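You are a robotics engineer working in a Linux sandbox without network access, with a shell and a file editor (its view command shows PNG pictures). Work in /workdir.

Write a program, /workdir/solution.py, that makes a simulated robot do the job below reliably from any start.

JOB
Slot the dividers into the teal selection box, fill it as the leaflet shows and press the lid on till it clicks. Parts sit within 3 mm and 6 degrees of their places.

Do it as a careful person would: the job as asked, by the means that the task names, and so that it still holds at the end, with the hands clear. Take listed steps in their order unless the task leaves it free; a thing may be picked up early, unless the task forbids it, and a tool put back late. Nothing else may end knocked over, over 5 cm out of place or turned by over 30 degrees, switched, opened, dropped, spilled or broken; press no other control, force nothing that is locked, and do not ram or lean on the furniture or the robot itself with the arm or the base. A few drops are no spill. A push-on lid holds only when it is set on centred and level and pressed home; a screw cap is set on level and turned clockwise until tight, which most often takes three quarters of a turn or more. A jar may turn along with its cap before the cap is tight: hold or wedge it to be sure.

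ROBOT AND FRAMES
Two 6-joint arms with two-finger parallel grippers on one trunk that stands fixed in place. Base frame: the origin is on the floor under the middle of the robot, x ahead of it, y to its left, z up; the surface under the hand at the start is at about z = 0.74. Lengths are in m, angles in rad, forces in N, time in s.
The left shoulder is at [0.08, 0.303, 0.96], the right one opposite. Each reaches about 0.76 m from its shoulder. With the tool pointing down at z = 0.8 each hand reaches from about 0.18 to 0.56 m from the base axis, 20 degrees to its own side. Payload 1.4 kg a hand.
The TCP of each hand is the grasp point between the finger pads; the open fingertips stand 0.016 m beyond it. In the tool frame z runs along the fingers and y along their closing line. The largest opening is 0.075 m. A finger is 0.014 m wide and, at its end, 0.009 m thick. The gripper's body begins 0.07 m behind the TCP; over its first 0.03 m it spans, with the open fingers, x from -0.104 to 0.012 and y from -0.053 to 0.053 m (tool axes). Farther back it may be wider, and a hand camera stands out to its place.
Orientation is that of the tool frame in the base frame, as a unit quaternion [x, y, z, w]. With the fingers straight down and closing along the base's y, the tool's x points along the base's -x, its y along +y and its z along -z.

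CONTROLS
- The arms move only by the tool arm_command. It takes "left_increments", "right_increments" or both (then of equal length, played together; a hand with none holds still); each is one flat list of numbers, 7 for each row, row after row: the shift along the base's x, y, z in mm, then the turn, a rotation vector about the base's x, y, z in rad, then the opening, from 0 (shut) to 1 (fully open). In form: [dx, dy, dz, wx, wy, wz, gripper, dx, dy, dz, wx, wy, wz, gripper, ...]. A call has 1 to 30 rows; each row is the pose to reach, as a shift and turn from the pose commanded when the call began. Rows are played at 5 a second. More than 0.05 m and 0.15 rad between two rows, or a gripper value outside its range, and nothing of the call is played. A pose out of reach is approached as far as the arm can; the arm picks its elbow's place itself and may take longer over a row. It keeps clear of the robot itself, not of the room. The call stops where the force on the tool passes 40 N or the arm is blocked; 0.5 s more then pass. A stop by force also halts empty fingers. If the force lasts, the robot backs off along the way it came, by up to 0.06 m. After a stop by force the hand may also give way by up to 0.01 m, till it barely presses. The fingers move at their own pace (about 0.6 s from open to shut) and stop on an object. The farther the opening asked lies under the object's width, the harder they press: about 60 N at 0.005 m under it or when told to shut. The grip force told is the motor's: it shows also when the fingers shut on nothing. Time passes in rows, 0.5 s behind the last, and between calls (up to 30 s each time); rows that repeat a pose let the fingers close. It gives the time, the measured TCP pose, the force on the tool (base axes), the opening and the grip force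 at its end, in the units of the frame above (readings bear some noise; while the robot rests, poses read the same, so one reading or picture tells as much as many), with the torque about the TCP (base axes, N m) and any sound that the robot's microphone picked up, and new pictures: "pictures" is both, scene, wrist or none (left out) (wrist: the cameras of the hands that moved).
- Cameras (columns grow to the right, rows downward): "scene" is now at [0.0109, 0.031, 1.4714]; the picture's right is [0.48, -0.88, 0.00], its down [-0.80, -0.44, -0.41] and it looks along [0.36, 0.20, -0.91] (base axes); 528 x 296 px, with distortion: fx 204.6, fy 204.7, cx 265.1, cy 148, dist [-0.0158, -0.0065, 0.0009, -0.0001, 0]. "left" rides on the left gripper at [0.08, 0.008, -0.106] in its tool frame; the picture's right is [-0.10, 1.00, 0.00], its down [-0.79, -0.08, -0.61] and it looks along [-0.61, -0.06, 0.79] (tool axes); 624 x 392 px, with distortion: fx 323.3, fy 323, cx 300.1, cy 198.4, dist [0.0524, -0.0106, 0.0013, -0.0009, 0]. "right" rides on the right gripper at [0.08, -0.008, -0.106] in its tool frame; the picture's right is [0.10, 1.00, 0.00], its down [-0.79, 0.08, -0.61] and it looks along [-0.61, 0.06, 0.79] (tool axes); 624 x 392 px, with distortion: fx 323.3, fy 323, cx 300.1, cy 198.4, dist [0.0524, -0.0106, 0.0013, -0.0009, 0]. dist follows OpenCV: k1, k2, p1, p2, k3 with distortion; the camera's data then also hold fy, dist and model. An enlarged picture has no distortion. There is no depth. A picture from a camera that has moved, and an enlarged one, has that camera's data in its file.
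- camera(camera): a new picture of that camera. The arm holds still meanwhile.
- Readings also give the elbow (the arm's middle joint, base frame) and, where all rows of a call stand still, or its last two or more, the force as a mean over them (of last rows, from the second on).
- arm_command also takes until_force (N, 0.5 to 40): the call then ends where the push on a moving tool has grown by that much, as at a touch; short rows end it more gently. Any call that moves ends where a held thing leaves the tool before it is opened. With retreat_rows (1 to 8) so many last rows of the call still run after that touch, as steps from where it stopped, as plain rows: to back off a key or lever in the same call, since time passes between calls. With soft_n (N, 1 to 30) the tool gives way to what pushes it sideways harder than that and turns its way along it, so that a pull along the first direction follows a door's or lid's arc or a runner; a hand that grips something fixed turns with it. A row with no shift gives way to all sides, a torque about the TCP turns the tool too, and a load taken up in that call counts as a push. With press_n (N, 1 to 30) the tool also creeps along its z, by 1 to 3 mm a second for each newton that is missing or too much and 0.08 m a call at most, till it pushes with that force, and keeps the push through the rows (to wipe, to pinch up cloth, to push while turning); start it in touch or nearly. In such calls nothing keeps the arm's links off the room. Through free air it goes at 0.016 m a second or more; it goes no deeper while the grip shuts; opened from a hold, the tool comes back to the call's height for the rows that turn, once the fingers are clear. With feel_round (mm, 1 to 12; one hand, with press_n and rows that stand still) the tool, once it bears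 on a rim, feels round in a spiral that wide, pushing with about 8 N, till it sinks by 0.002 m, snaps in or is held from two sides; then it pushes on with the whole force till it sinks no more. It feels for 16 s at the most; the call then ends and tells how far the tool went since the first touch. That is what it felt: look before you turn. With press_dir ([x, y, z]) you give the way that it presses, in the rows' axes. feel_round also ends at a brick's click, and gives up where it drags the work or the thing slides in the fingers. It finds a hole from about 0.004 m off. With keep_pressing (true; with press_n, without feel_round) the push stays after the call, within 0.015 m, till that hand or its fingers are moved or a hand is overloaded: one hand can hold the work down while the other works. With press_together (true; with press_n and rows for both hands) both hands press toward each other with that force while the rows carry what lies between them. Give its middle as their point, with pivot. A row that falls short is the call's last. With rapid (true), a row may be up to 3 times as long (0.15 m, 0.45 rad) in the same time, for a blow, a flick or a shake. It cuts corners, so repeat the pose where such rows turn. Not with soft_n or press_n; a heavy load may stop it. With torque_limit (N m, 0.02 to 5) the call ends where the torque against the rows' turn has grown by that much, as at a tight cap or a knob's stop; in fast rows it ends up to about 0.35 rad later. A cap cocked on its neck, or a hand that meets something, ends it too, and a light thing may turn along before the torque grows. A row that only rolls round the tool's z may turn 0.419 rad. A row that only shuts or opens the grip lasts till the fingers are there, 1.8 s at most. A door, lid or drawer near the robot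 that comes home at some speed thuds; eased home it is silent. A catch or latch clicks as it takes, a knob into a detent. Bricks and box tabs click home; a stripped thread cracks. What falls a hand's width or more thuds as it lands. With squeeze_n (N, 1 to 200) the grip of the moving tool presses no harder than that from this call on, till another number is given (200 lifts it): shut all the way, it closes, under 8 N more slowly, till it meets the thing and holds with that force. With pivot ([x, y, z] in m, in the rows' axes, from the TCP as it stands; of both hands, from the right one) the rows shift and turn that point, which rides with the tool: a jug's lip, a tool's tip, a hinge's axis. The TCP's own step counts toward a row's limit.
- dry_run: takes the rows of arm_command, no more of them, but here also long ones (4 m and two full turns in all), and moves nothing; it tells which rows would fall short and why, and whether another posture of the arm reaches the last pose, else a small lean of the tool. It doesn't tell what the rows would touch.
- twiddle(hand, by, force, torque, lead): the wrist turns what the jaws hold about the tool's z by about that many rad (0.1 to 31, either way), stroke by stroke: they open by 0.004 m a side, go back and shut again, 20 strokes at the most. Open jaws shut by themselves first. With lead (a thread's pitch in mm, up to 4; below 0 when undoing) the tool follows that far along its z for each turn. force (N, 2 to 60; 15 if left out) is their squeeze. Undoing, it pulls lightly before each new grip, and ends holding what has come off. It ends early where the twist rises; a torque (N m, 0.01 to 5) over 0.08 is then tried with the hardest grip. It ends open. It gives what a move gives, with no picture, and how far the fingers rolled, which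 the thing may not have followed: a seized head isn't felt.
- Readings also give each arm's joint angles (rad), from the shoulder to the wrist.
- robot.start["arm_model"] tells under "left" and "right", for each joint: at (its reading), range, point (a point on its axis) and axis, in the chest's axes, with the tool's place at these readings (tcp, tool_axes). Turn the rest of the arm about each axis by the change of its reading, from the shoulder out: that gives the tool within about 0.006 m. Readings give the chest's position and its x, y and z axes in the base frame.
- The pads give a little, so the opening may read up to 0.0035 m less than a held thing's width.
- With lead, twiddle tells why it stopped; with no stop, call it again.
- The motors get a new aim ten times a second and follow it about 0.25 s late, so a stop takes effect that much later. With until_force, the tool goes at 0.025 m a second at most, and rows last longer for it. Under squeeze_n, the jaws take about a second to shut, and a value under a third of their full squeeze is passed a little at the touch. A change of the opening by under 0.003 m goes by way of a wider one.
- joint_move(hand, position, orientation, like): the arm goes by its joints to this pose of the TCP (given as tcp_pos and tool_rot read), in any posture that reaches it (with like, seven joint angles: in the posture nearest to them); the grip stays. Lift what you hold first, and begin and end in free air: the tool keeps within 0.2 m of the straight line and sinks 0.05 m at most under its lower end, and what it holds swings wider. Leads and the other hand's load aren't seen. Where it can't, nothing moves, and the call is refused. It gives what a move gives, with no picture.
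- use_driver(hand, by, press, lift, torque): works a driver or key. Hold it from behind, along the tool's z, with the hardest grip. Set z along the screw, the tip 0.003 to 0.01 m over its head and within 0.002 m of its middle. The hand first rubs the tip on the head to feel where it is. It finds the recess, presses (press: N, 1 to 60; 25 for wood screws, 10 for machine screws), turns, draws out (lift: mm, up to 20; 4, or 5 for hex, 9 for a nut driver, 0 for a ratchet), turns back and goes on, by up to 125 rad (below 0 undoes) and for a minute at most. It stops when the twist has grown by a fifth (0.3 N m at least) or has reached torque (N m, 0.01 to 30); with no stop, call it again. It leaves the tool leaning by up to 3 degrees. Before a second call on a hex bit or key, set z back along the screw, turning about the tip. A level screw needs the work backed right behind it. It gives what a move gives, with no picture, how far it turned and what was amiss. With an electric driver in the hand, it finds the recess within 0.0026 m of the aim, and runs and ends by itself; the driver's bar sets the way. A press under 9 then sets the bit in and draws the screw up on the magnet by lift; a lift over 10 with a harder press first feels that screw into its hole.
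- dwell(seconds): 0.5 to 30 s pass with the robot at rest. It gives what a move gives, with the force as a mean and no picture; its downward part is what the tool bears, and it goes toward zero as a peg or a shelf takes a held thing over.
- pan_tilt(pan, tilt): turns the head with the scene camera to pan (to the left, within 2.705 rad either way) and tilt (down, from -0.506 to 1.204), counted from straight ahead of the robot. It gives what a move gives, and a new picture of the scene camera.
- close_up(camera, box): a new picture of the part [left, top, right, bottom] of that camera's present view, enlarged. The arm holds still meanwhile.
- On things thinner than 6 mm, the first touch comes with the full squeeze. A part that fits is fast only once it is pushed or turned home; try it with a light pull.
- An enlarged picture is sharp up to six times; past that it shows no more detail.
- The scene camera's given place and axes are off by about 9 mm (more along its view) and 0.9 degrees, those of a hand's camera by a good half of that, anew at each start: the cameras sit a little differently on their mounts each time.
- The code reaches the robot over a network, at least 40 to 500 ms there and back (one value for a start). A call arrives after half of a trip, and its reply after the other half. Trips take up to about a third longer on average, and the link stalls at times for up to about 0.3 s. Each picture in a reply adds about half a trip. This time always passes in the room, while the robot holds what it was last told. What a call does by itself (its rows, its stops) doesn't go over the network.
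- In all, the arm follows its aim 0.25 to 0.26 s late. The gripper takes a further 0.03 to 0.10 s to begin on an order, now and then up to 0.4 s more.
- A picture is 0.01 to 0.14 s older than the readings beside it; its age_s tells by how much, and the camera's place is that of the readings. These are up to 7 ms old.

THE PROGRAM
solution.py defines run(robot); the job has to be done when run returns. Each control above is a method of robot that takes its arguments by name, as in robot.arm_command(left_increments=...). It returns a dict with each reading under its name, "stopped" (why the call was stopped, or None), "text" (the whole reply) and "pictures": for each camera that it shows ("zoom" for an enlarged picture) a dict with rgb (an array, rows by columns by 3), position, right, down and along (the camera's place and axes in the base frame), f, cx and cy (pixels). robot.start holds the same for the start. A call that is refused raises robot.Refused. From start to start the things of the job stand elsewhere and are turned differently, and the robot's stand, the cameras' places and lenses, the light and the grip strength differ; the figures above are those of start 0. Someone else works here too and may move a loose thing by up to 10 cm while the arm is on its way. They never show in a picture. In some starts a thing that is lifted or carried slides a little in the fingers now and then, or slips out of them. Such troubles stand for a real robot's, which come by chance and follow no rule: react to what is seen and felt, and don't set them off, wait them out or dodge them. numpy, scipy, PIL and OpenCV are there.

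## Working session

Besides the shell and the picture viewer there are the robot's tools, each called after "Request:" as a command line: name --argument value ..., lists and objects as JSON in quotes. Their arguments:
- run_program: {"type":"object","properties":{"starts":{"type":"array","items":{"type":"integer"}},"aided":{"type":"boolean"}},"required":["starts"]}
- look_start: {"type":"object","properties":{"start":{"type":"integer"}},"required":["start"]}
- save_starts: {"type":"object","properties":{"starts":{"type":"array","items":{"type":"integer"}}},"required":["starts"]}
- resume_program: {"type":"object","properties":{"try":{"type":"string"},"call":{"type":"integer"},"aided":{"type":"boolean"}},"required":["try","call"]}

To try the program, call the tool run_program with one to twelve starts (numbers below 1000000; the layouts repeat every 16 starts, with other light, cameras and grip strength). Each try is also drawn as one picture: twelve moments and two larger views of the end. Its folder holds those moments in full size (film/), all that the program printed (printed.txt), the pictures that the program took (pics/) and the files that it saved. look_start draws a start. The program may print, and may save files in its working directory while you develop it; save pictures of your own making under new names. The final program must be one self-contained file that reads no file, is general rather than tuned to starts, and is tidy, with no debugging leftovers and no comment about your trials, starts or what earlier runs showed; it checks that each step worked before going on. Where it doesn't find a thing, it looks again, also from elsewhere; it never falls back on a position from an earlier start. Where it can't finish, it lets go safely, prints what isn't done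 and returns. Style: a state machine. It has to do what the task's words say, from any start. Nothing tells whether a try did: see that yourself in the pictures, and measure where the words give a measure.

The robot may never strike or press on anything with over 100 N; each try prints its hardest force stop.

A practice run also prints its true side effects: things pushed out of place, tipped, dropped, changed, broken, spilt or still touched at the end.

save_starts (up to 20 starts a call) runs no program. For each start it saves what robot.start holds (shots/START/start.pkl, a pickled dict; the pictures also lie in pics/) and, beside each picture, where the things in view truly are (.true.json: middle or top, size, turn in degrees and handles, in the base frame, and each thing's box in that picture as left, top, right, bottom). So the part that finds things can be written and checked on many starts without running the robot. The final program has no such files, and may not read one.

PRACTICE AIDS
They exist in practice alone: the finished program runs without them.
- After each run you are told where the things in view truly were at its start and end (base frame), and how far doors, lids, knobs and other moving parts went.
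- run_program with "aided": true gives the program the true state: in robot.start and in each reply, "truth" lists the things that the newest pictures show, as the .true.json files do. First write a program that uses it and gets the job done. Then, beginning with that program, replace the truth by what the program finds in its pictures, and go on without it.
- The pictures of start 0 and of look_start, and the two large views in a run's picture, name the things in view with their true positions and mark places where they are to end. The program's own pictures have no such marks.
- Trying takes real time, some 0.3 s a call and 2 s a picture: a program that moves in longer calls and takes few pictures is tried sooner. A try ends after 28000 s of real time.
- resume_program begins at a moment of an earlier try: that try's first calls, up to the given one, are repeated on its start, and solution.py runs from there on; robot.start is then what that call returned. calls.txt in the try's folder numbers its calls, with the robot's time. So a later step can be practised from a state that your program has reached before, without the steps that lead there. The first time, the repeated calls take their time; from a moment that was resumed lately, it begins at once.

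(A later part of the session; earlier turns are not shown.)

Request:
run_program --starts '[200,201,202,203]'

```text
start 200: the program ran to its end; ended at 1244 s after 664 calls; force stops 0; side effects: none; picture: runs/063_start200/film.png
truly, at the start (base frame, m): cream divider middle [0.209, -0.256, 0.759], turned -89.0 degrees; cream divider middle [0.242, -0.255, 0.759], turned -89.0 degrees; cream divider middle [0.275, -0.255, 0.759], turned -89.0 degrees; cream divider middle [0.308, -0.254, 0.759], turned -89.0 degrees; raspberry brownie middle [0.325, 0.152, 0.759], turned -92.0 degrees; toffee brownie middle [0.349, 0.277, 0.759], turned 94.0 degrees; toffee brownie middle [0.413, 0.287, 0.759], turned -94.0 degrees; toffee brownie middle [0.504, 0.29, 0.759], turned 147.0 degrees; toffee brownie middle [0.483, 0.21, 0.759], turned -92.0 degrees; pistachio blondie middle [0.308, 0.219, 0.759], turned 3.0 degrees; pistachio blondie middle [0.407, 0.216, 0.759], turned -94.0 degrees; pistachio blondie middle [0.409, 0.131, 0.759], turned 13.0 degrees; pistachio blondie middle [0.477, 0.139, 0.759], turned -92.0 degrees; clear lid middle [0.461, -0.258, 0.756], turned -86.0 degrees; teal selection box middle [0.29, -0.015, 0.765], turned -90.0 degrees; divider rack middle [0.258, -0.255, 0.748], turned -89.0 degrees
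truly, at the end (base frame, m): cream divider middle [0.263, -0.016, 0.761], turned -90.0 degrees; cream divider middle [0.317, -0.016, 0.761], turned -90.0 degrees; cream divider middle [0.29, 0.011, 0.761], turned 0.0 degrees; cream divider middle [0.29, -0.042, 0.761], turned 0.0 degrees; raspberry brownie middle [0.289, -0.016, 0.765], turned -90.0 degrees; toffee brownie middle [0.29, 0.037, 0.765], turned 89.0 degrees; toffee brownie middle [0.343, -0.017, 0.765], turned 180.0 degrees; toffee brownie middle [0.238, -0.015, 0.765], turned 90.0 degrees; toffee brownie middle [0.29, -0.068, 0.765], turned -91.0 degrees; pistachio blondie middle [0.239, 0.037, 0.765], turned 0.0 degrees; pistachio blondie middle [0.343, 0.037, 0.765], turned -90.0 degrees; pistachio blondie middle [0.238, -0.068, 0.765], turned 0.0 degrees; pistachio blondie middle [0.34, -0.068, 0.765], turned -90.0 degrees; clear lid middle [0.461, -0.258, 0.756], turned -86.0 degrees; orange tip cover middle [0.309, 0.51, 0.761], turned -90.0 degrees; green tip cover middle [0.372, 0.51, 0.761], turned -90.0 degrees

start 201: the program ran to its end; ended at 950 s after 568 calls; force stops 0; side effects: none; picture: runs/063_start201/film.png
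truly, at the start (base frame, m): 
truly, at the end (base frame, m): cream divider middle [0.416, -0.014, 0.761], turned -90.0 degrees; cream divider middle [0.362, -0.014, 0.761], turned -90.0 degrees; cream divider middle [0.389, 0.012, 0.761], turned 180.0 degrees; cream divider middle [0.389, -0.041, 0.761], turned 180.0 degrees; raspberry brownie middle [0.39, -0.013, 0.765], turned -90.0 degrees; toffee brownie middle [0.336, -0.014, 0.765], turned -90.0 degrees; toffee brownie middle [0.441, -0.014, 0.765], turned -90.0 degrees; toffee brownie middle [0.389, 0.038, 0.765], turned 180.0 degrees; toffee brownie middle [0.388, -0.067, 0.765], turned -90.0 degrees; pistachio blondie middle [0.337, 0.037, 0.765], turned -90.0 degrees; pistachio blondie middle [0.442, 0.037, 0.765], turned -91.0 degrees; pistachio blondie middle [0.337, -0.065, 0.765], turned 90.0 degrees; pistachio blondie middle [0.441, -0.066, 0.765], turned -90.0 degrees; clear lid middle [0.545, -0.271, 0.756], turned -107.0 degrees; pink tip cover middle [0.346, 0.51, 0.761], turned -90.0 degrees; orange tip cover middle [0.409, 0.51, 0.761], turned -90.0 degrees

start 202: the program ran to its end; ended at 277 s after 167 calls; force stops 0; side effects: none; picture: runs/063_start202/film.png
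truly, at the start (base frame, m): cream divider middle [0.29, -0.237, 0.759], turned -94.0 degrees; cream divider middle [0.323, -0.239, 0.759], turned -94.0 degrees; cream divider middle [0.356, -0.241, 0.759], turned -94.0 degrees; cream divider middle [0.389, -0.244, 0.759], turned -94.0 degrees; raspberry brownie middle [0.391, 0.245, 0.759], turned -73.0 degrees; toffee brownie middle [0.322, 0.392, 0.759], turned -74.0 degrees; toffee brownie middle [0.394, 0.418, 0.759], turned -69.0 degrees; toffee brownie middle [0.483, 0.446, 0.759], turned 51.0 degrees; toffee brownie middle [0.497, 0.372, 0.759], turned -58.0 degrees; pistachio blondie middle [0.346, 0.325, 0.759], turned -74.0 degrees; pistachio blondie middle [0.418, 0.351, 0.759], turned -69.0 degrees; pistachio blondie middle [0.442, 0.284, 0.759], turned -72.0 degrees; pistachio blondie middle [0.513, 0.309, 0.759], turned -67.0 degrees; clear lid middle [0.515, -0.195, 0.756], turned -89.0 degrees; teal selection box middle [0.39, 0.035, 0.765], turned -90.0 degrees; pink tip cover middle [0.346, 0.56, 0.761], turned -90.0 degrees
truly, at the end (base frame, m): cream divider middle [0.363, 0.035, 0.761], turned -90.0 degrees; cream divider middle [0.416, 0.035, 0.761], turned -90.0 degrees; cream divider middle [0.389, 0.061, 0.761], turned -180.0 degrees; cream divider middle [0.389, 0.008, 0.761], turned -180.0 degrees; raspberry brownie middle [0.38, 0.273, 0.759], turned -72.0 degrees; toffee brownie middle [0.322, 0.392, 0.759], turned -74.0 degrees; toffee brownie middle [0.394, 0.418, 0.759], turned -69.0 degrees; toffee brownie middle [0.483, 0.446, 0.759], turned 51.0 degrees; toffee brownie middle [0.497, 0.372, 0.759], turned -58.0 degrees; pistachio blondie middle [0.346, 0.325, 0.759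], turned -74.0 degrees; pistachio blondie middle [0.418, 0.351, 0.759], turned -69.0 degrees; pistachio blondie middle [0.442, 0.284, 0.759], turned -72.0 degrees; pistachio blondie middle [0.513, 0.309, 0.759], turned -67.0 degrees; clear lid middle [0.515, -0.195, 0.756], turned -89.0 degrees; brownie tray middle [0.418, 0.351, 0.745], turned -70.0 degrees; teal selection box middle [0.389, 0.035, 0.765], turned -90.0 degrees
CRASH PicklingError("Can't pickle <class '<run_path>.Kind'>: import of module '<run_path>' failed") (1265, 'dbg_state')

start 203: the program ran to its end; ended at 854 s after 553 calls; force stops 0; side effects: none; picture: runs/063_start203/film.png
truly, at the start (base frame, m): cream divider middle [0.293, -0.303, 0.759], turned -77.0 degrees; cream divider middle [0.325, -0.296, 0.759], turned -77.0 degrees; cream divider middle [0.358, -0.288, 0.759], turned -77.0 degrees; cream divider middle [0.39, -0.281, 0.759], turned -77.0 degrees; raspberry brownie middle [0.39, 0.164, 0.759], turned -85.0 degrees; toffee brownie middle [0.386, 0.306, 0.759], turned -92.0 degrees; toffee brownie middle [0.449, 0.298, 0.759], turned -20.0 degrees; toffee brownie middle [0.537, 0.324, 0.759], turned -151.0 degrees; toffee brownie middle [0.522, 0.237, 0.759], turned 169.0 degrees; pistachio blondie middle [0.388, 0.235, 0.759], turned -92.0 degrees; pistachio blondie middle [0.464, 0.237, 0.759], turned -87.0 degrees; pistachio blondie middle [0.475, 0.159, 0.759], turned -92.0 degrees; pistachio blondie middle [0.542, 0.169, 0.759], turned -85.0 degrees; clear lid middle [0.518, -0.321, 0.756], turned -89.0 degrees; pink tip cover middle [0.346, 0.46, 0.761], turned -90.0 degrees; white screw ring middle [0.346, 0.52, 0.753], turned -90.0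 degrees
truly, at the end (base frame, m): cream divider middle [0.363, -0.064, 0.761], turned -90.0 degrees; cream divider middle [0.416, -0.064, 0.761], turned -90.0 degrees; cream divider middle [0.39, -0.09, 0.761], turned 0.0 degrees; cream divider middle [0.39, -0.037, 0.761], turned 0.0 degrees; raspberry brownie middle [0.39, -0.064, 0.765], turned -90.0 degrees; toffee brownie middle [0.39, -0.118, 0.765], turned -90.0 degrees; toffee brownie middle [0.337, -0.064, 0.765], turned 0.0 degrees; toffee brownie middle [0.39, -0.011, 0.765], turned 90.0 degrees; toffee brownie middle [0.443, -0.064, 0.765], turned 180.0 degrees; pistachio blondie middle [0.338, -0.116, 0.765], turned -90.0 degrees; pistachio blondie middle [0.44, -0.012, 0.765], turned -90.0 degrees; pistachio blondie middle [0.443, -0.117, 0.765], turned -90.0 degrees; pistachio blondie middle [0.336, -0.011, 0.765], turned -90.0 degrees; clear lid middle [0.518, -0.321, 0.756], turned -89.0 degrees; pink tip cover middle [0.346, 0.46, 0.761], turned -90.0 degrees; orange tip cover middle [0.409, 0.46, 0.761], turned -90.0 degrees
```

```bash
cd /workdir && cat s/e_job.py
```

```text
# ---------------------------------------------------------------- planning a move

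class Move:
    """How one arm is to take a part to a place. `hold` is the part's pose in the tool's frame;
    `pick` and `place` are the part's poses, turned so that the fingers close along their y."""

    def __init__(self, arm, part, pick, place, pitch, *depth):
        self.arm, self.part, self.kind = arm, part, part.kind
        self.pick, self.place, self.pitch = pick, place, pitch
        self.hold = inverse(part.kind.hand_on(pitch, *depth))
        self.warp, self.match = np.eye(4), 1.0
        self.goal, self.draw = None, 0.0
        self.give, self.nudged = 2.5 * MM, np.zeros(3)

    def hand_at(self, pose):
        return pose @ inverse(self.hold)

    def over_pick(self):
        """The part's pose with the hand at its aiming height, from where the fingers come down along its sides."""
        return frame(unit(Z - self.pick[2, 1] * self.pick[:3, 1]) * self.kind.hover) @ self.pick

    @property
    def held(self):
        return self.arm.pose @ self.hold

    @property
    def righting(self):
        return isinstance(self.kind, Tumbled)

    @property
    def looks(self):
        return self.kind.model(racked=True) if self.kind in DIVIDERS else self.kind.model()

    def held_looks(self, **options):
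        return self.kind.model(width=self.arm.width + MM, **options) if self.kind in BROWNIES else self.kind.model()

    @property
    def askew(self):
        """Whether the part has turned in the fingers."""
        return abs(to_twist(self.hold @ self.kind.hand_on(self.pitch))[4]) > 0.1

    @property
    def gripped(self):
        return self.arm.holds(self.kind.grip)


def crowding(kind, pick, others):
    """How far the open fingers come within 6 mm of other brownies, or would catch one behind the part."""
    out = kind.wide / 2 + 4 * MM
    tips = apply(pick, [[x * MM, side * out, 0] for x in (-20, -7, 7) for side in (-1, 1)] + [[28 * MM, 0, 0]])
    gaps = [np.abs(apply(inverse(other.pose), tips)[:, :2]).max(1).min() - BROWNIE / 2
            for other in others if other.kind in BROWNIES]
    return max(0.0, 6 * MM - min(gaps, default=1.0))


def sits_well(pose, place, within):
    twist = to_twist(inverse(place) @ pose)
    return np.linalg.norm(twist[:2]) < within and abs(twist[5]) < 0.07


def short_of(kind, hold, place, box):
    """How far above its place a part is let go, so that the fingertips stay out of narrow gaps."""
    if kind not in BROWNIES:
        return 0.0
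    by_wall = np.abs(apply(inverse(box) @ place, [Y * BROWNIE / 2, -Y * BROWNIE / 2])[:, :2]).max() > 65 * MM
    tips = apply(inverse(box) @ place @ inverse(hold), [[x * MM, 0, FINGER_TIP] for x in (4, -8)])[:, 2].min()
    return max(MM, (3 * MM if by_wall else DIVIDER_TOP + 4 * MM) - tips)


def plan_move(arms, parts, loose, place, box):
    """The easiest way to bring one of some parts to a place, or None. The first arm is preferred."""
    kind, best = parts[0].kind, (np.inf, None)
    for pitch in np.arange(0, 0.75, 0.1):
        hand = kind.hand_on(pitch)
        for rank, arm in enumerate(arms):
            def strain(pose):
                low = arm.strain(pose @ hand)
                return low if low == np.inf else max(low, arm.strain(raised(pose @ hand, 0.055)))

            basis = pitch + 2 * max(0.0, pitch - 0.35) + 0.25 * rank
            if basis + 30 * min(short_of(kind, inverse(hand), place @ T, box) for T in kind.turns) >= best[0]:
                continue
            places = [(short_of(kind, inverse(hand), place @ T, box), place @ T) for T in kind.turns]
            places = [(30 * short + strain(raised(T, short)), short, T) for short, T in places]
            least = basis + min(cost for cost, _, _ in places)
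            for part in parts:
                others = [other for other in loose if other is not part]
                for pick in (part.pose @ T for T in kind.turns):
                    cost = 100 * crowding(kind, pick, others) + 0.1 * part.distance(box)
                    if least + cost < best[0]:
                        cost += basis + strain(pick)
                        for place_cost, short, T in places:
                            total = cost + place_cost + 0.03 * abs(wrap(yaw_of(T) - yaw_of(pick)))
                            if total < best[0]:
                                best = (total, Move(arm, part, pick, T, pitch))
    return best[1]


def plan_draw(arms, loose, box, most):
    """A move that draws the rack away from the robot, if a divider stands too near it to be taken."""
    racked = sorted((part for part in loose if part.kind in DIVIDERS), key=lambda part: part.pose[0, 3])
    if not racked:
        return None
    arm = min(arms, key=lambda arm: abs(arm.chain.points[0, 1] - racked[0].pose[1, 3]))
    grips = [racked[0].pose @ T @ racked[0].kind.hand_on(0) for T in racked[0].kind.turns]
    need = next((s for s in np.arange(0, 60, 2) * MM if any(arm.reaches(frame(X * s) @ T) for T in grips)), 0.0)
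    for part in racked[1:] if need > 0 and most > MM else []:
        move = plan_move([arm], [part], loose, frame(X * min(need + 6 * MM, most)) @ part.pose, box)
        if move is not None:
            move.draw = move.place[0, 3] - move.pick[0, 3]
            return move
    return None


def blocks_of(box, parts):
    """What a hand must keep above, as poses of top faces with their sizes: the jig, the box's walls and some parts."""
    walls = [(box @ level(normal * (BOX_HALF - RIM_RADIUS), np.pi / 2 * normal[1]), (2 * RIM_RADIUS, 2 * BOX_HALF))
             for normal in SIDES]
    return [(raised(box, -25 * MM), (0.21, 0.21)), *walls, *((part.pose, part.kind.size[:2]) for part in parts)]


def crampedness(hand, opening, blocks):
    """A cost for a hand's pose, which grows as it nears the blocks or the table and fast once it touches them."""
    points = apply(hand, hand_skin(opening))
    points = points[points[:, 2] < BOX_TOP + 10 * MM]
    floor = TABLE + 6 * MM + np.clip(0.5 * (np.linalg.norm(points - hand[:3, 3], axis=1) - 50 * MM), 0, 25 * MM)
    for pose, size in blocks:
        over = np.all(np.abs(apply(inverse(pose), points)[:, :2]) < np.divide(size, 2) + 2 * MM, 1)
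        floor[over] = np.maximum(floor[over], pose[2, 3])
    gap = np.min(points[:, 2] - floor, initial=1.0)
    return 50 * max(0.0, 6 * MM - gap) + 500 * max(0.0, -gap)


def plan_righting(arms, fallen, spots, blocks, failures):
    """A move that sets a fallen brownie down on one of some spots, upright or handier for the next turn; or None.
    `failures` counts the grips of each kind that have failed on it."""
    pitches, best = steps_to(0.7, 0.1), (np.inf, None)
    stands = [level(spot + Z * BROWNIE_HEIGHT, yaw) for yaw in np.arange(16) * np.pi / 8 for spot in spots]
    parts = [fallen, *(Part(kind, fallen.pose @ inverse(kind.roll)) for kind in EDGEWISE[fallen.kind.upright])]
    picks = [(part, part.pose @ T) for part in parts for T in part.kind.turns if abs((part.pose @ T)[2, 1]) < 0.7]
    for arm in arms:
        def effort(hand, opening=fallen.kind.wide):
            low = arm.strain(hand)
            return low if low == np.inf else max(low, arm.strain(raised(hand, 0.06))) + crampedness(hand, opening, blocks)

        ends = np.array([[effort(T @ fallen.kind.hand_on(pitch)) for T in stands] for pitch in pitches])
        # Left tilted, it must be gripped next with the hand leaning far towards its top, either way round.
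        sequels = [0, *(np.minimum(ends[near], np.roll(ends[far], len(stands) // 2)).clip(0, 9) + 3
                        for near, far in ((1, -2), (-2, 1)))]
        for (part, pick), pitch, shallow in product(picks, pitches, (0, 0.5, 1)):
            kind, slant = part.kind, np.arctan2(-pick[2, 0], pick[2, 2]) + pitch
            depth = shallow * (6 * MM - 1 / np.abs(turn(Y * slant)[2] / kind.halves).max())
            cost = effort(pick @ kind.hand_on(slant, depth), kind.wide)
            cost += 2 * failures[kind] + 4 * pick[2, 1] ** 2 + 0.3 * pitch ** 2 - 50 * depth
            for end, end_costs in zip(pitches, ends):
                tilt = wrap(slant - end)
                lean, quarters = abs(wrap(tilt, np.pi / 2)), round(tilt / (np.pi / 2))
                totals = end_costs + (sequels[np.sign(quarters)] + 3 * (abs(quarters) > 1) if part is fallen else 3.3)
                total = totals.min() + cost + 0.3 * end ** 2 + 8 * lean ** 3 + lean
                if total < best[0] and lean < 0.5:
                    stand = stands[totals.argmin()]
                    place = stand @ frame(CORE, turn(Y * tilt)) @ frame(-CORE)
                    sunk = stand[2, 3] - BROWNIE_HEIGHT - apply(place, kind.corners)[:, 2].min()
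                    best = (total, Move(arm, part, pick, raised(place, sunk + MM), slant, depth))
                    DBG['plan'] = '%s cost %.1f lying %.2f pitch %.1f>%.1f yaw %.1f>%.1f tilt %.2f depth %d pick %.1f roll %.2f' % (type(kind).__name__[0], total, slant - pitch, pitch, end, np.arctan2(-pick[0, 1], pick[1, 1]), yaw_of(stand), tilt, depth * 1000, cost, pick[2, 1])  #DBG
    return best[1]


def plan_looks(arms, point):
    """An arm, and two poses from which its camera sees a point from different sides."""
    def vantages(arm):
        leaning = ([hand_down(point, yaw, pitch) @ frame(-Z * 0.09) for pitch in (0, 0.25, 0.5)] for yaw in steps_to(1.2, 0.4))
        return [T for poses in leaning for T in islice(filter(arm.reaches, poses), 1)]

    arm, poses = max(((arm, vantages(arm)) for arm in arms), key=lambda choice: len(choice[1]))
    return arm, poses[:1] + poses[1:][-1:]


# ---------------------------------------------------------------- the job

WORK_AREA = np.array([0.13, -0.56]), np.array([0.68, 0.58])
BOX_PLAY = spread([0.4 * MM] * 2, 0.1 * MM, [0.001] * 2, 0.003)
KNOB_IN_FINGERS = spread(4 * MM, 0.4 * MM, 3 * MM, 0.03, 0.03, 0.001)
DIVIDER_IN_FINGERS = spread(0.2 * MM, 0.3 * MM, 0.3 * MM, 0.01, 0.003, 0.01)
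BROWNIE_IN_FINGERS = spread(3 * MM, 0.5 * MM, 3 * MM, 0.015, 0.08, 0.03)
MOST_TRIES = 6
MOST_DRAW = 48 * MM


class Job:
    """The state machine. Each state is a method that returns the next state, or None at the end."""

    def __init__(self, robot):
        self.robot = robot
        self.arms = [Arm(robot, side) for side in ("left", "right")]
        self.busy = None
        self.anchor = self.box = self.scene = self.scene_fix = None
        self.loose, self.placed, self.audited, self.vacant = [], {}, set(), []
        self.fresh_start = self.find_box
        self.move = None
        self.holding = False
        self.drawn = 0.0
        self.tries = Counter()

    def run(self, state):
        while state is not None:
            dbg("--", state.__name__, lvl=2)  #DBG
            try:
                state = state()
            except (Halted, self.robot.Refused):
                dbg("HALTED in", state.__name__, __import__('sys').exc_info()[1])  #DBG
                state = self.recover

    # -- helpers

    @property
    def goal(self):
        return next((place for place in LEAFLET if place not in self.placed), None)

    @property
    def unaccounted(self):
        """The kinds of brownie of which some are neither placed nor known to lie about."""
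        wanted = Counter(place.kind for place in LEAFLET if place not in self.placed and place.kind in BROWNIES)
        return list(wanted - Counter(part.kind for part in self.loose))

    def known(self, kinds=(*DIVIDERS, *BROWNIES, LID), but=None):
        """The loose and the placed parts of some kinds."""
        placed = [Part(place.kind, self.box @ place.pose) for place in self.placed if place is not but]
        return [part for part in self.loose + placed if part.kind in kinds]

    def again(self, what, most):
        """Count a try at something for the present place; whether there may be another."""
        self.tries[what] += 1
        return self.tries[what] <= most

    def park(self):
        """Take the arm that is at work away from the table."""
        arm = self.busy
        if arm is None:
            return
        arm.rise(0.87 - arm.pose[2, 3], 0.015)
        arm.go(hand_down([0.3, 0.45 if arm.side == "left" else -0.45, 1.1], 0, 0.5), 0.04)
        self.busy = None

    def engage(self, arm):
        """Let one arm have the table to itself."""
        if self.busy is not arm:
            self.park()
        self.busy = arm

    def release(self, opening=None):
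        move, arm = self.move, self.move.arm
        arm.grip(opening or move.kind.parted, 4)
        self.holding = False
        arm.rise(0.045)
        arm.aim = None

    def zoom(self, point, times):
        half = self.scene.size / times / 2
        middle = np.clip(self.scene.pixels(point), half, self.scene.size - half)
        box = np.round(np.r_[middle - half, middle + half]).astype(int).tolist()
        view = View(self.robot.close_up(camera="scene", box=box)["pictures"]["zoom"])
        view.pose = self.scene_fix @ view.pose
        return view

    def hide_contents(self, view, but=None):
        for place in self.placed:
            if place is not but and place.kind is not LID:
                view.hide(apply(inverse(view.pose) @ self.box @ place.pose, place.kind.corners), 2)

    def sight_box(self, arm, view, held=None, lidded=False):
        """Fit the box in a hand's view, which tells where that hand is. Returns whether it was seen."""
        bare = view.hidden.copy()
        self.hide_contents(view)
        if held is not None and not lidded:
            view.hide(apply(inverse(arm.mount) @ held.hold, held.kind.corners), 4)
        model, least = (partial(box_edges, tone=DUSKY), 0.3) if lidded else (box_edges, 0.5)
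        box = arm.measure(view, self.anchor, model, BOX_PLAY, least, reaches=FAR_REACHES[1:] if lidded else REACHES)
        if box is None:
            dbg("box first", arm.last_fit.shift * 1000, "share %.2f" % arm.last_fit.share)  #DBG
            guesses = box_guesses(view, inverse(view.pose) @ self.anchor, 0.06)
            box = arm.measure(view, self.anchor, model, BOX_PLAY, least, guesses, FAR_REACHES)
        view.hidden = bare
        dbg("box", arm.side, arm.last_fit.shift * 1000, "share %.2f n %d s %.1f" % (arm.last_fit.share, arm.last_fit.count, arm.last_fit.surprise), lvl=2 if box is not None else 1)  #DBG
        if box is not None:
            self.box = box
        return box is not None

    def head_on_box(self):
        """An enlarged view of the box from the head, placed by the box's edges."""
        view = self.zoom(self.box[:3, 3] + Z * 0.005, 4.5)
        for arm in self.arms:
            arm.hide_in(view)
        bare = view.hidden.copy()
        self.hide_contents(view)
        doubt = spread([0.7 * MM] * 3, [0.003] * 3)
        fit = best_fit(view, box_edges, inverse(view.pose) @ self.box, doubt, reaches=(4, 2.5, 2))
        if fit.share > 0.4:
            view.pose = self.box @ inverse(fit.T)
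        dbg("head box", fit.shift * 1000, "share %.2f" % fit.share, lvl=2)  #DBG
< truncated lines 302-672 >
...03)
        arm.go(raised(grip, 0.045), 0.02)
        arm.line(raised(grip, 0.02), 0.005)
        arm.line(raised(grip, -4 * MM), 0.002, 0, hold=3, squeeze_n=10)
        dbg("levelled", to_twist(inverse(grip) @ arm.pose) * 1000, arm.force, arm.pinch)  #DBG
        arm.clasp(move.kind.grip)
        move.hold = inverse(upright) @ frame(X * middle)
        arm.rise(0.025, 0.006)
        return self.show_divider

    def carry(self):
        """Bring the part over its place, turned as suits the way that it lies in the fingers."""
        move, arm = self.move, self.move.arm
        if move.kind not in DIVIDERS:
            if not self.sight_held(arm.look()):
                return self.recover
            if move.kind in BROWNIES and move.askew:
                return self.put_back

        def cost(place):
            short = short_of(move.kind, move.hold, place, self.box)
            strain = max(arm.strain(move.hand_at(raised(place, height))) for height in (short, 0.05))
            return strain + 30 * short + 0.1 * abs(wrap(yaw_of(place) - yaw_of(move.place)))

        best = min((self.place @ T for T in move.kind.turns), key=cost)
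        if cost(best) < np.inf:
            move.place = best
        else:
            dbg("NO REACH")  #DBG
            if move.kind not in DIVIDERS:
                return self.put_back
            if self.again("level", 3):
                return self.level_divider
        if move.kind is LID:
            return self.show_lid
        arm.go(move.hand_at(raised(self.over_place, 12 * MM)), 0.02)
        return self.align

    def show_lid(self):
        """High over the box, measure how the lid lies in the fingers. Lines behind its clear rim
        can mislead, so a turn is checked from another height."""
        move, arm = self.move, self.move.arm
        arm.go(move.hand_at(raised(self.over_place, LID.headroom + self.tries["show"] % 3 * 12 * MM)), 0.02)
        self.tries["show"] += 1
        view = arm.look()
        if not self.sight_held(view):
            return self.recover
        before, squared = move.held, square_lid(view, move.held)
        if squared is not None:
            move.hold = inverse(arm.pose) @ squared
        turned = abs(yaw_of(inverse(before) @ move.held)) > 0.03
        return self.show_lid if turned and self.tries["show"] % 5 else self.align

    def align(self):
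        move, arm = self.move, self.move.arm
        arm.line(move.hand_at(self.over_place))
        for attempt in range(6):
            if not self.sight_both():
                return self.recover
            twist, off = self.miss(self.over_place)
            dbg("  align", twist * 1000, lvl=2)  #DBG
            tilt = np.abs(twist[3:5]).max()
            if off > 8 * MM or tilt > 0.1:
                return self.recover
            if off < ((2.0 if move.kind in BROWNIES else 1.0) + 0.2 * attempt) * MM and tilt < 0.025:
                break
            if off > 3 * MM or tilt > 0.015:
                arm.line(move.hand_at(self.over_place))
            arm.trim(move.hand_at(self.over_place))
        if move.kind is LID:
            return self.press_lid
        return self.lower_brownie if move.kind in BROWNIES else self.dip_divider

    def lower_brownie(self):
        move, arm = self.move, self.move.arm
        short = short_of(move.kind, move.hold, self.place, self.box)
        arm.line(move.hand_at(raised(self.place, short + MM)))
        for attempt in range(5):
            view = arm.look()
            self.sight_box(arm, view, move)
            target = raised(self.place, short)
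            twist, off = self.miss(target)
            still = self.held_still(view, boxed=True)
            dbg("lowered", twist * 1000, arm.force)  #DBG
            if off > 5 * MM or not (still or self.tries["recover"] > 1):
                return self.recover
            level_enough = twist[2] < 3 * MM and np.abs(twist[3:5]).max() < 0.03
            if level_enough and off < (0.8 + 0.1 * attempt) * MM:
                break
            if not level_enough:
                arm.line(move.hand_at(raised(target, MM)))
            arm.trim(move.hand_at(target))
        return self.let_go

    def dip_divider(self):
        """Lower the divider's foot inside the rim. Where an end lands on the rim, rise and shift away from it."""
        move, arm = self.move, self.move.arm
        dipped = raised(self.over_place, -18 * MM)
        arm.line(move.hand_at(dipped), 0.002, 0, hold=2)
        twist, _ = self.miss(dipped)
        dbg("dipped", twist * 1000, arm.force, "torque %.2f" % (arm.torque @ dipped[:3, 1]))  #DBG
        torque = arm.torque @ dipped[:3, 1] - 0.07
        if twist[2] < 4 * MM:
            return self.thread_divider if abs(torque) < 0.35 else self.recover
        if not self.again("dip", 5 * (1 + self.tries["recover"])):
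            return self.recover
        move.hold = move.hold @ frame(-X * 2.5 * MM * np.sign(torque))
        arm.line(move.hand_at(raised(self.over_place, 6 * MM)))
        return self.align

    def thread_divider(self):
        """Bring the divider's ends over their slots, leaving it along its length where the walls have put it."""
        move, arm = self.move, self.move.arm
        for _ in range(3):
            self.sight_box(arm, arm.look(), move)
            target = self.place @ frame(X * self.miss(self.place)[0][0])
            dbg("thread", self.miss(self.place)[0] * 1000)  #DBG
            if self.miss(target)[1] < 0.9 * MM:
                break
            arm.trim(move.hand_at(target))
        return self.lower_divider

    def lower_divider(self):
        move, arm = self.move, self.move.arm
        arm.line(move.hand_at(raised(self.place, -3 * MM)), 0.003, 0, hold=2)
        self.sight_box(arm, arm.look(), move)
        twist, _ = self.miss(self.place)
        dbg("lowered", twist * 1000, arm.force)  #DBG
        return self.let_go if twist[2] < (12 if self.tries["recover"] else 4) * MM else self.recover

    def press_lid(self):
        """Press the lid home, unless it has landed on the rim. The push builds slowly, and only the snap tells that it holds."""
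        move, arm = self.move, self.move.arm
        snaps = arm.snaps
        arm.line(move.hand_at(raised(self.place, 9 * MM)), 0.003, 0.3)
        seen = self.sight_both()
        dbg("lid near", self.miss(self.place)[0] * 1000)  #DBG
        arm.trim(move.hand_at(self.place))
        dbg("lid trimmed", self.miss(self.place)[0] * 1000)  #DBG
        if seen and self.miss(self.place)[1] < 2.5 * MM:
            with suppress(Halted):
                arm.line(move.hand_at(raised(self.place, 2 * MM)), 0.003, 0)
                for _ in range(4):
                    arm.grip(0, 12, press_n=30, press_dir=[0, 0, -1])
                    dbg("pressed", self.miss(self.place)[0] * 1000, arm.force, arm.snaps > snaps)  #DBG
                    if arm.snaps > snaps or self.miss(self.place)[0][2] > 3 * MM:
                        break
            arm.aim = None
        return self.let_go if arm.snaps > snaps else self.recover

    def let_go(self):
        self.release()
        return self.inspect

    # -- states: checking and mending

    def sight_placed(self, view, move, least):
        """The pose of a part that should sit at its place in the box, or None."""
        kind, place = move.kind, move.kind.nearest(self.box @ move.goal.pose, move.place)
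        model = kind.model(boxed=True) if kind in BROWNIES else kind.model()
        expected = inverse(view.pose) @ place
        guesses = [expected]
        if kind in BROWNIES:
            near = steps_to(6 * MM, MM)
            guesses.append(search(view, expected, model, (0, near), (1, near), (5, steps_to(0.28, 0.07))))
        doubt = spread([4 * MM] * 2, 0.3 * MM, [0.003] * 2, 0.1 if kind in BROWNIES else 0.01)
        fit = best_fit(view, model, expected, doubt, guesses, (5, 3, 2, 2))
        dbg("placed", kind.name[:7], move.goal.pose[:2, 3] * 1000, "world", (place[:3, :3] @ fit.shift[:3] * 1000)[:2], "%.1f deg" % np.degrees(fit.shift[5]), "share %.2f" % fit.share)  #DBG
        return view.pose @ fit.T if fit.share > (least if kind in BROWNIES else 0.35) else None

    def inspect(self):
        """See that the part sits in its place, from the hand or else from the head."""
        move, arm, kind = self.move, self.move.arm, self.move.kind
        arm.grip(FULL_OPENING, 3)
        view = arm.look()
        self.placed[move.goal] = move
        self.sight_box(arm, view, lidded=kind is LID)
        seen = self.sight_placed(view, move, 0.6 if self.tries["examine"] else 0.72)
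        if seen is None and kind not in BROWNIES:
            self.park()
            view = self.head_on_box()
            seen = self.sight_placed(view, move, 0.5)
        if kind is LID:
            missing = seen is None or not sits_well(seen, self.place, 4 * MM)
        else:
            missing = seen is None and self.shows_teal(view, move.goal)
        if missing:
            dbg("NOT THERE")  #DBG
            self.unplace(move.goal)
            return self.survey
        if seen is None and kind in BROWNIES and self.again("examine", 1):
            return self.examine
        within = ((1.3 if move.goal in self.audited else 1.8) + 0.15 * self.tries["nudge"]) * MM
        if kind in BROWNIES and seen is not None and not sits_well(seen, self.place, within) and self.again("nudge", 4):
            move.pick = seen
            return self.nudge
        self.tries.clear()
        return self.choose

    def unplace(self, place):
        del self.placed[place]
        self.audited.discard(place)

    def examine(self):
        """See from two sides whether a brownie that looks odd sits upright on the floor of its cell."""
        move = self.move
        part = self.sight_tumbled(TUMBLED[move.kind], raised(self.place, 8 * MM), move.goal)
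        if part is None or part.pose[2, 2] > 0.96 and np.linalg.norm((part.pose - self.place)[:3, 3]) < 9 * MM:
            return self.revisit
        self.unplace(move.goal)
        self.loose.append(part)
        return self.choose_righting

    def shows_teal(self, view, place):
        """Whether a view is mostly teal where the top of a part belongs."""
        reach = 0.4 * place.kind.size[0]
        tints = view.tints_at(apply(self.box @ place.pose, np.linspace(-reach, reach, 21)[:, None] * X))
        return len(tints) > 0 and np.median(tints[:, 0]) < -0.12

    def nudge(self):
        """Slide a brownie to the middle of its cell with the fingertips on its top. The hand goes
        farther by the give of the fingers and the cake, which is learnt from what the last nudge left."""
        move, arm, kind = self.move, self.move.arm, self.move.kind
        move.hold = inverse(kind.hand_on(move.pitch, 4 * MM))
        if self.busy is not arm:
            return self.revisit
        way = (self.place - move.pick)[:3, 3] * [1, 1, 0]
        move.give, move.nudged = np.clip(move.give + 0.6 * way @ move.nudged, MM, 6 * MM), unit(way)
        arm.grip(14 * MM, 3)
        for height in (26 * MM, 12 * MM):
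            arm.line(move.hand_at(raised(move.pick, height)), 0.004)
        arm.trim(move.hand_at(move.pick), 1.5 * MM)
        arm.line(move.hand_at(move.pick), 0.002, 0)
        dbg("nudge", self.miss(move.pick)[0] * 1000, arm.force)  #DBG
        target = frame(move.nudged * move.give) @ self.place @ inverse(move.pick) @ arm.pose
        arm.trim(target)
        dbg("nudged", to_twist(inverse(target) @ arm.pose) * 1000, arm.force)  #DBG
        arm.rise(0.05)
        return self.inspect

    def audit(self):
        """With the hands away, see from the head that the brownies, or the lid, still sit in their places."""
        self.park()
        view = self.head_on_box()
        for place, move in self.placed.items():
            if place.kind not in DIVIDERS and place not in self.audited:
                self.audited.add(place)
                self.move, seen = move, self.sight_placed(view, move, 0.5)
                if seen is None or not sits_well(seen, self.place, 2.1 * MM):
                    return self.revisit
        return self.choose

    def revisit(self):
        """Bring the hand back over a placed part for a close look."""
        move = self.move
        dbg("REVISIT")  #DBG
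        self.engage(move.arm)
        move.arm.go(raised(self.place @ move.kind.hand_on(move.pitch), 0.06), opening=FULL_OPENING)
        return self.inspect

    # -- states: setbacks and the end

    def recover(self):
        """After a stop or a doubt: rise clear, and go on with the part if it is still held."""
        move, arm = self.move, self.busy
        if arm is None or not self.again("recover", MOST_TRIES):
            return self.give_up
        dbg("RECOVER", arm.width * 1000, arm.pose[:3, 3] * 1000)  #DBG
        arm.look()  #DBG
        if self.box is not None: self.zoom(arm.pose[:3, 3], 3)  #DBG
        at_place = self.holding and not move.righting and self.miss(self.place)[1] < 10 * MM
        self.holding = self.holding and move.gripped
        if not self.holding:
            arm.grip(max(arm.opening, arm.width + 8 * MM))
        arm.rise(0.855 - arm.pose[2, 3], 0.006)
        self.holding = self.holding and move.gripped
        if not self.holding:
            return self.revisit if at_place and move.kind is not LID else self.fresh_start
        if move.kind in DIVIDERS:
            return self.show_divider
        if move.righting:
            return self.turn_over
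        return self.carry if self.tries["recover"] % 3 else self.put_back

    def set_down(self, pose):
        move, arm = self.move, self.move.arm
        T = move.hand_at(pose)
        if not arm.reaches(T):
            T = pose @ move.kind.hand_on(move.pitch)
        arm.rise(0.85 - arm.pose[2, 3], 0.006)
        arm.go(raised(T, 0.06), 0.02)
        arm.line(T, 0.004, 0)
        self.release(move.kind.wide)

    def put_back(self):
        """Set the held part down where it was taken from, to take it afresh."""
        dbg("PUT BACK")  #DBG
        self.set_down(self.move.pick)
        return self.survey

    def give_up(self):
        with suppress(Halted, self.robot.Refused):
            if self.holding:
                self.set_down(self.move.pick)
        with suppress(Halted, self.robot.Refused):
            if self.busy is not None:
                self.busy.grip(max(self.busy.opening, self.busy.width + 8 * MM))
            self.park()
        missing = Counter(place.kind.name for place in LEAFLET if place not in self.placed)
        print("Not done:", ", ".join(f"{count} x {name}" for name, count in missing.items()) or "the last check")
        return None

    def finish(self):
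        self.park()
        print("The box is filled and its lid is on.")
        return None


def run(robot):
    robot = Counted(robot)  #DBG
    job = Job(robot)
    return dbg_run(job, job.find_box)  #DBG
    job.run(job.find_box)
```

```bash
cd /workdir && cat s/y_dbg.py; cat w/rs.sh w/ev.sh; w/rs.sh 063; w/ev.sh 063
```

```text
import pickle, os, time
np.set_printoptions(precision=1, suppress=True, linewidth=200)
DBG = dict(level=0, n=0, draw=True, call=0, log=[])
def dbg(*a, lvl=1):
    s = ' '.join(str(x) for x in a)
    with open('dbg.txt', 'a') as f: f.write('%d %s\n' % (DBG['call'], s))
    if lvl <= DBG['level']: print(DBG['call'], s)
def dbg_reply(arm, r):
    extra = [l for l in r['text'].split('\n') if not l.startswith(('left_', 'right_', 'chest', 'head', 'clock', 'left joints', 'right joints', 'truth'))]
    if extra or r['stopped']: dbg('  !', r['stopped'], extra)
def dbg_fit(view, fit, model):
    if not DBG['draw']: return
    im = np.clip(view.rgb[..., ::-1], 0, 255).astype(np.uint8).copy()
    im[view.hidden > 0] = im[view.hidden > 0] * 0.8 + np.array([0, 0, 20])
    im = cv2.resize(im, None, fx=2, fy=2, interpolation=cv2.INTER_CUBIC)
    for e in model(inverse(fit.T)[:3, 3]):
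        if not len(e.points): continue
        for p in view.project(apply(fit.T, e.points)):
            cv2.circle(im, tuple(np.round(p * 2 + 0.5).astype(int).tolist()), 1, (0, 0, 255), -1)
        P, h, a, n = trace(view, fit.T, e, 2)
        m = np.abs(np.sum((view.project(apply(fit.T, P)) - h) * a, 1)) < 1
        for p in h[m]:
            cv2.circle(im, tuple(np.round(p * 2 + 0.5).astype(int).tolist()), 1, (0, 255, 0), -1)
    DBG['n'] += 1
    cv2.putText(im, 'share %.2f n %d' % (fit.share, fit.count), (5, 760), 0, 0.8, (0, 255, 255), 2)
    cv2.imwrite('fit%03d_%03d.jpg' % (DBG['call'], DBG['n']), im, [cv2.IMWRITE_JPEG_QUALITY, 80])
def dbg_keep(tag, **k):
    DBG['log'].append((DBG['call'], tag, pickle.loads(pickle.dumps(k))))
class Counted:
    def __init__(s, r): s._r = r; s.truth = {}
    def __getattr__(s, n):
        f = getattr(s._r, n)
        if not callable(f) or isinstance(f, type): return f
        def g(**k):
            DBG['call'] += 1
            r = f(**k)
            if 'left_finger_force' in r or 'right_finger_force' in r: s.last = r
            return r
        return g
def dbg_save():
    pickle.dump(DBG['log'], open('keep.pkl', 'wb'))
def dbg_state(job):
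    d = dict(job.__dict__); d.pop('robot'); d['move'] = None; d['holding'] = False; d['scene'] = (job.scene.picture, job.scene.pose)
    d['arms'] = [{k: v for k, v in a.__dict__.items() if k not in ('robot', 'chain', 'last_fit')} | {'chain': a.chain.__dict__} for a in job.arms]
    d['busy'] = job.busy and job.busy.side
    d['loose'] = [(p.kind.name, p.pose) for p in job.known() if p in job.loose]; d['placed'] = [(LEAFLET.index(p), m.arm.side, m.place, m.pitch, m.pick) for p, m in job.placed.items()]; d['audited'] = set(); d['fresh_start'] = None
    pickle.dump(d, open('state%03d.pkl' % DBG['call'], 'wb'))
def dbg_resume(robot, path):
    d = pickle.load(open(path, 'rb')); job = Job.__new__(Job); job.__dict__.update(d); job.robot = robot; job.arms = []
    for a in d['arms']:
        arm = Arm.__new__(Arm); arm.__dict__.update(a); arm.robot = robot; arm.chain = Chain.__new__(Chain); arm.chain.__dict__.update(a['chain']); arm.aim = None
        job.arms.append(arm)
    r = robot.dwell(seconds=0.5)
    for arm in job.arms: arm.read(r)
    job.busy = next((a for a in job.arms if a.side == d['busy']), None)
    job.scene = View(d['scene'][0]); job.scene.pose = d['scene'][1]
    kinds = {p.kind.name: p.kind for p in LEAFLET}
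    job.loose = [Part(kinds[n], T) for n, T in d['loose']]; job.placed = {}; job.__dict__.setdefault('vacant', []); job.fresh_start = job.survey
    for e in d['placed']:
        i, side, place, pitch, pick = (*e, e[2])[:5]
        m = Move(job.arms[side == 'right'], LEAFLET[i], pick, place, pitch); m.goal = LEAFLET[i]; job.placed[LEAFLET[i]] = m
    return job

def dbg_run(job, state):
    import traceback
    try:
        job.run(state)
    except Exception as e:
        dbg(traceback.format_exc()); print('CRASH', repr(e), traceback.extract_tb(e.__traceback__)[-1][1:3])
    dbg_save()

#!/bin/bash
# rs.sh BATCH: the story of each rescue
for d in runs/$1_*; do echo "## ${d#runs/}"; grep -E "DROPPED|== R|tumbled .* 2 \[|BACK OFF|HALTED|no plan|Traceback|NOT THERE|PUT BACK|-- examine" $d/dbg.txt | tr -s ' ' | sed 's/ brownie//; s/ blondie//' | cut -c1-130; done
#!/bin/bash
for d in runs/$1_*; do echo ${d#runs/} $(grep -E "BACK OFF|RECOVER|PUT BACK|NOT THERE|REVISIT|nudge \[|no plan|HALTED|NO REACH|scout: gone|box first|Traceback" $d/dbg.txt | awk '{printf "%s@%s ", $2,$1}') "| lidbox" $(awk '/== 13/{p=1} p' $d/dbg.txt | grep " box [lr]" | sed 's/.*share \([0-9.]*\) n \([0-9]*\).*/\1/' ); done
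## 063_start200
257 DROPPED toffee 6 1.0
280 tumbled toffee 2 [336.4 -17.5 763.3] tilt 9 merit 2.8
280 == R toffee ('left', 'T cost 1.0 lying -0.10 pitch 0.0>-0.1 yaw -0.0>0.0 tilt -0.00 depth -9 pick 1.0 roll -0.11')
433 DROPPED pistachio 10 1.0
457 tumbled pistach 2 [234.1 -63.5 771.8] tilt 39 merit 3.3
457 == R pistachio ('right', 'T cost 1.8 lying 0.68 pitch 0.2>0.6 yaw 1.6>1.2 tilt 0.28 depth -17 pick 1.2 roll -0.06')
549 DROPPED pistachio 12 1.0
572 tumbled pistach 2 [228.9 38.8 772.9] tilt 37 merit 3.7
572 == R pistachio ('right', 'T cost 1.1 lying 0.64 pitch 0.0>0.6 yaw 1.6>1.2 tilt 0.04 depth -12 pick 0.9 roll -0.01')
612 tumbled pistach 2 [305.3 146.9 763.5] tilt 90 merit 4.0
612 == R pistachio ('left', 'T cost 0.8 lying -1.58 pitch 0.7>-0.6 yaw -2.0>0.0 tilt -0.28 depth 0 pick 0.2 roll 0.01')
## 063_start201
321 -- examine
325 tumbled toffee 2 [349.8 -18.3 769.5] tilt 4 merit 3.0
343 DROPPED toffee 8 0.9
366 tumbled toffee 2 [408.4 36.7 770.6] tilt 37 merit 4.6
366 == R toffee ('left', 'T cost 2.1 lying -0.64 pitch -0.1>-0.6 yaw -0.0>2.0 tilt -0.14 depth -14 pick 1.8 roll -0.01')
463 HALTED in carry stopped in row 12 (left hand): the held thing left the tool; the commanded pose is now the measured one
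## 063_start202
165 BACK OFF
167 Traceback (most recent call last):
## 063_start203
474 DROPPED pistachio 12 1.0
497 tumbled pistach 2 [331.5 -4.9 774.2] tilt 69 merit 3.2
497 == R pistachio ('left', 'T cost 1.7 lying -1.21 pitch 0.3>-0.6 yaw -1.6>1.6 tilt -0.31 depth -18 pick 1.1 roll 0.03')
063_start200 | lidbox
063_start201 nudge@212 REVISIT@325 HALTED@463 RECOVER@463 | lidbox
063_start202 BACK@165 Traceback@167 | lidbox
063_start203 nudge@264 | lidbox
```

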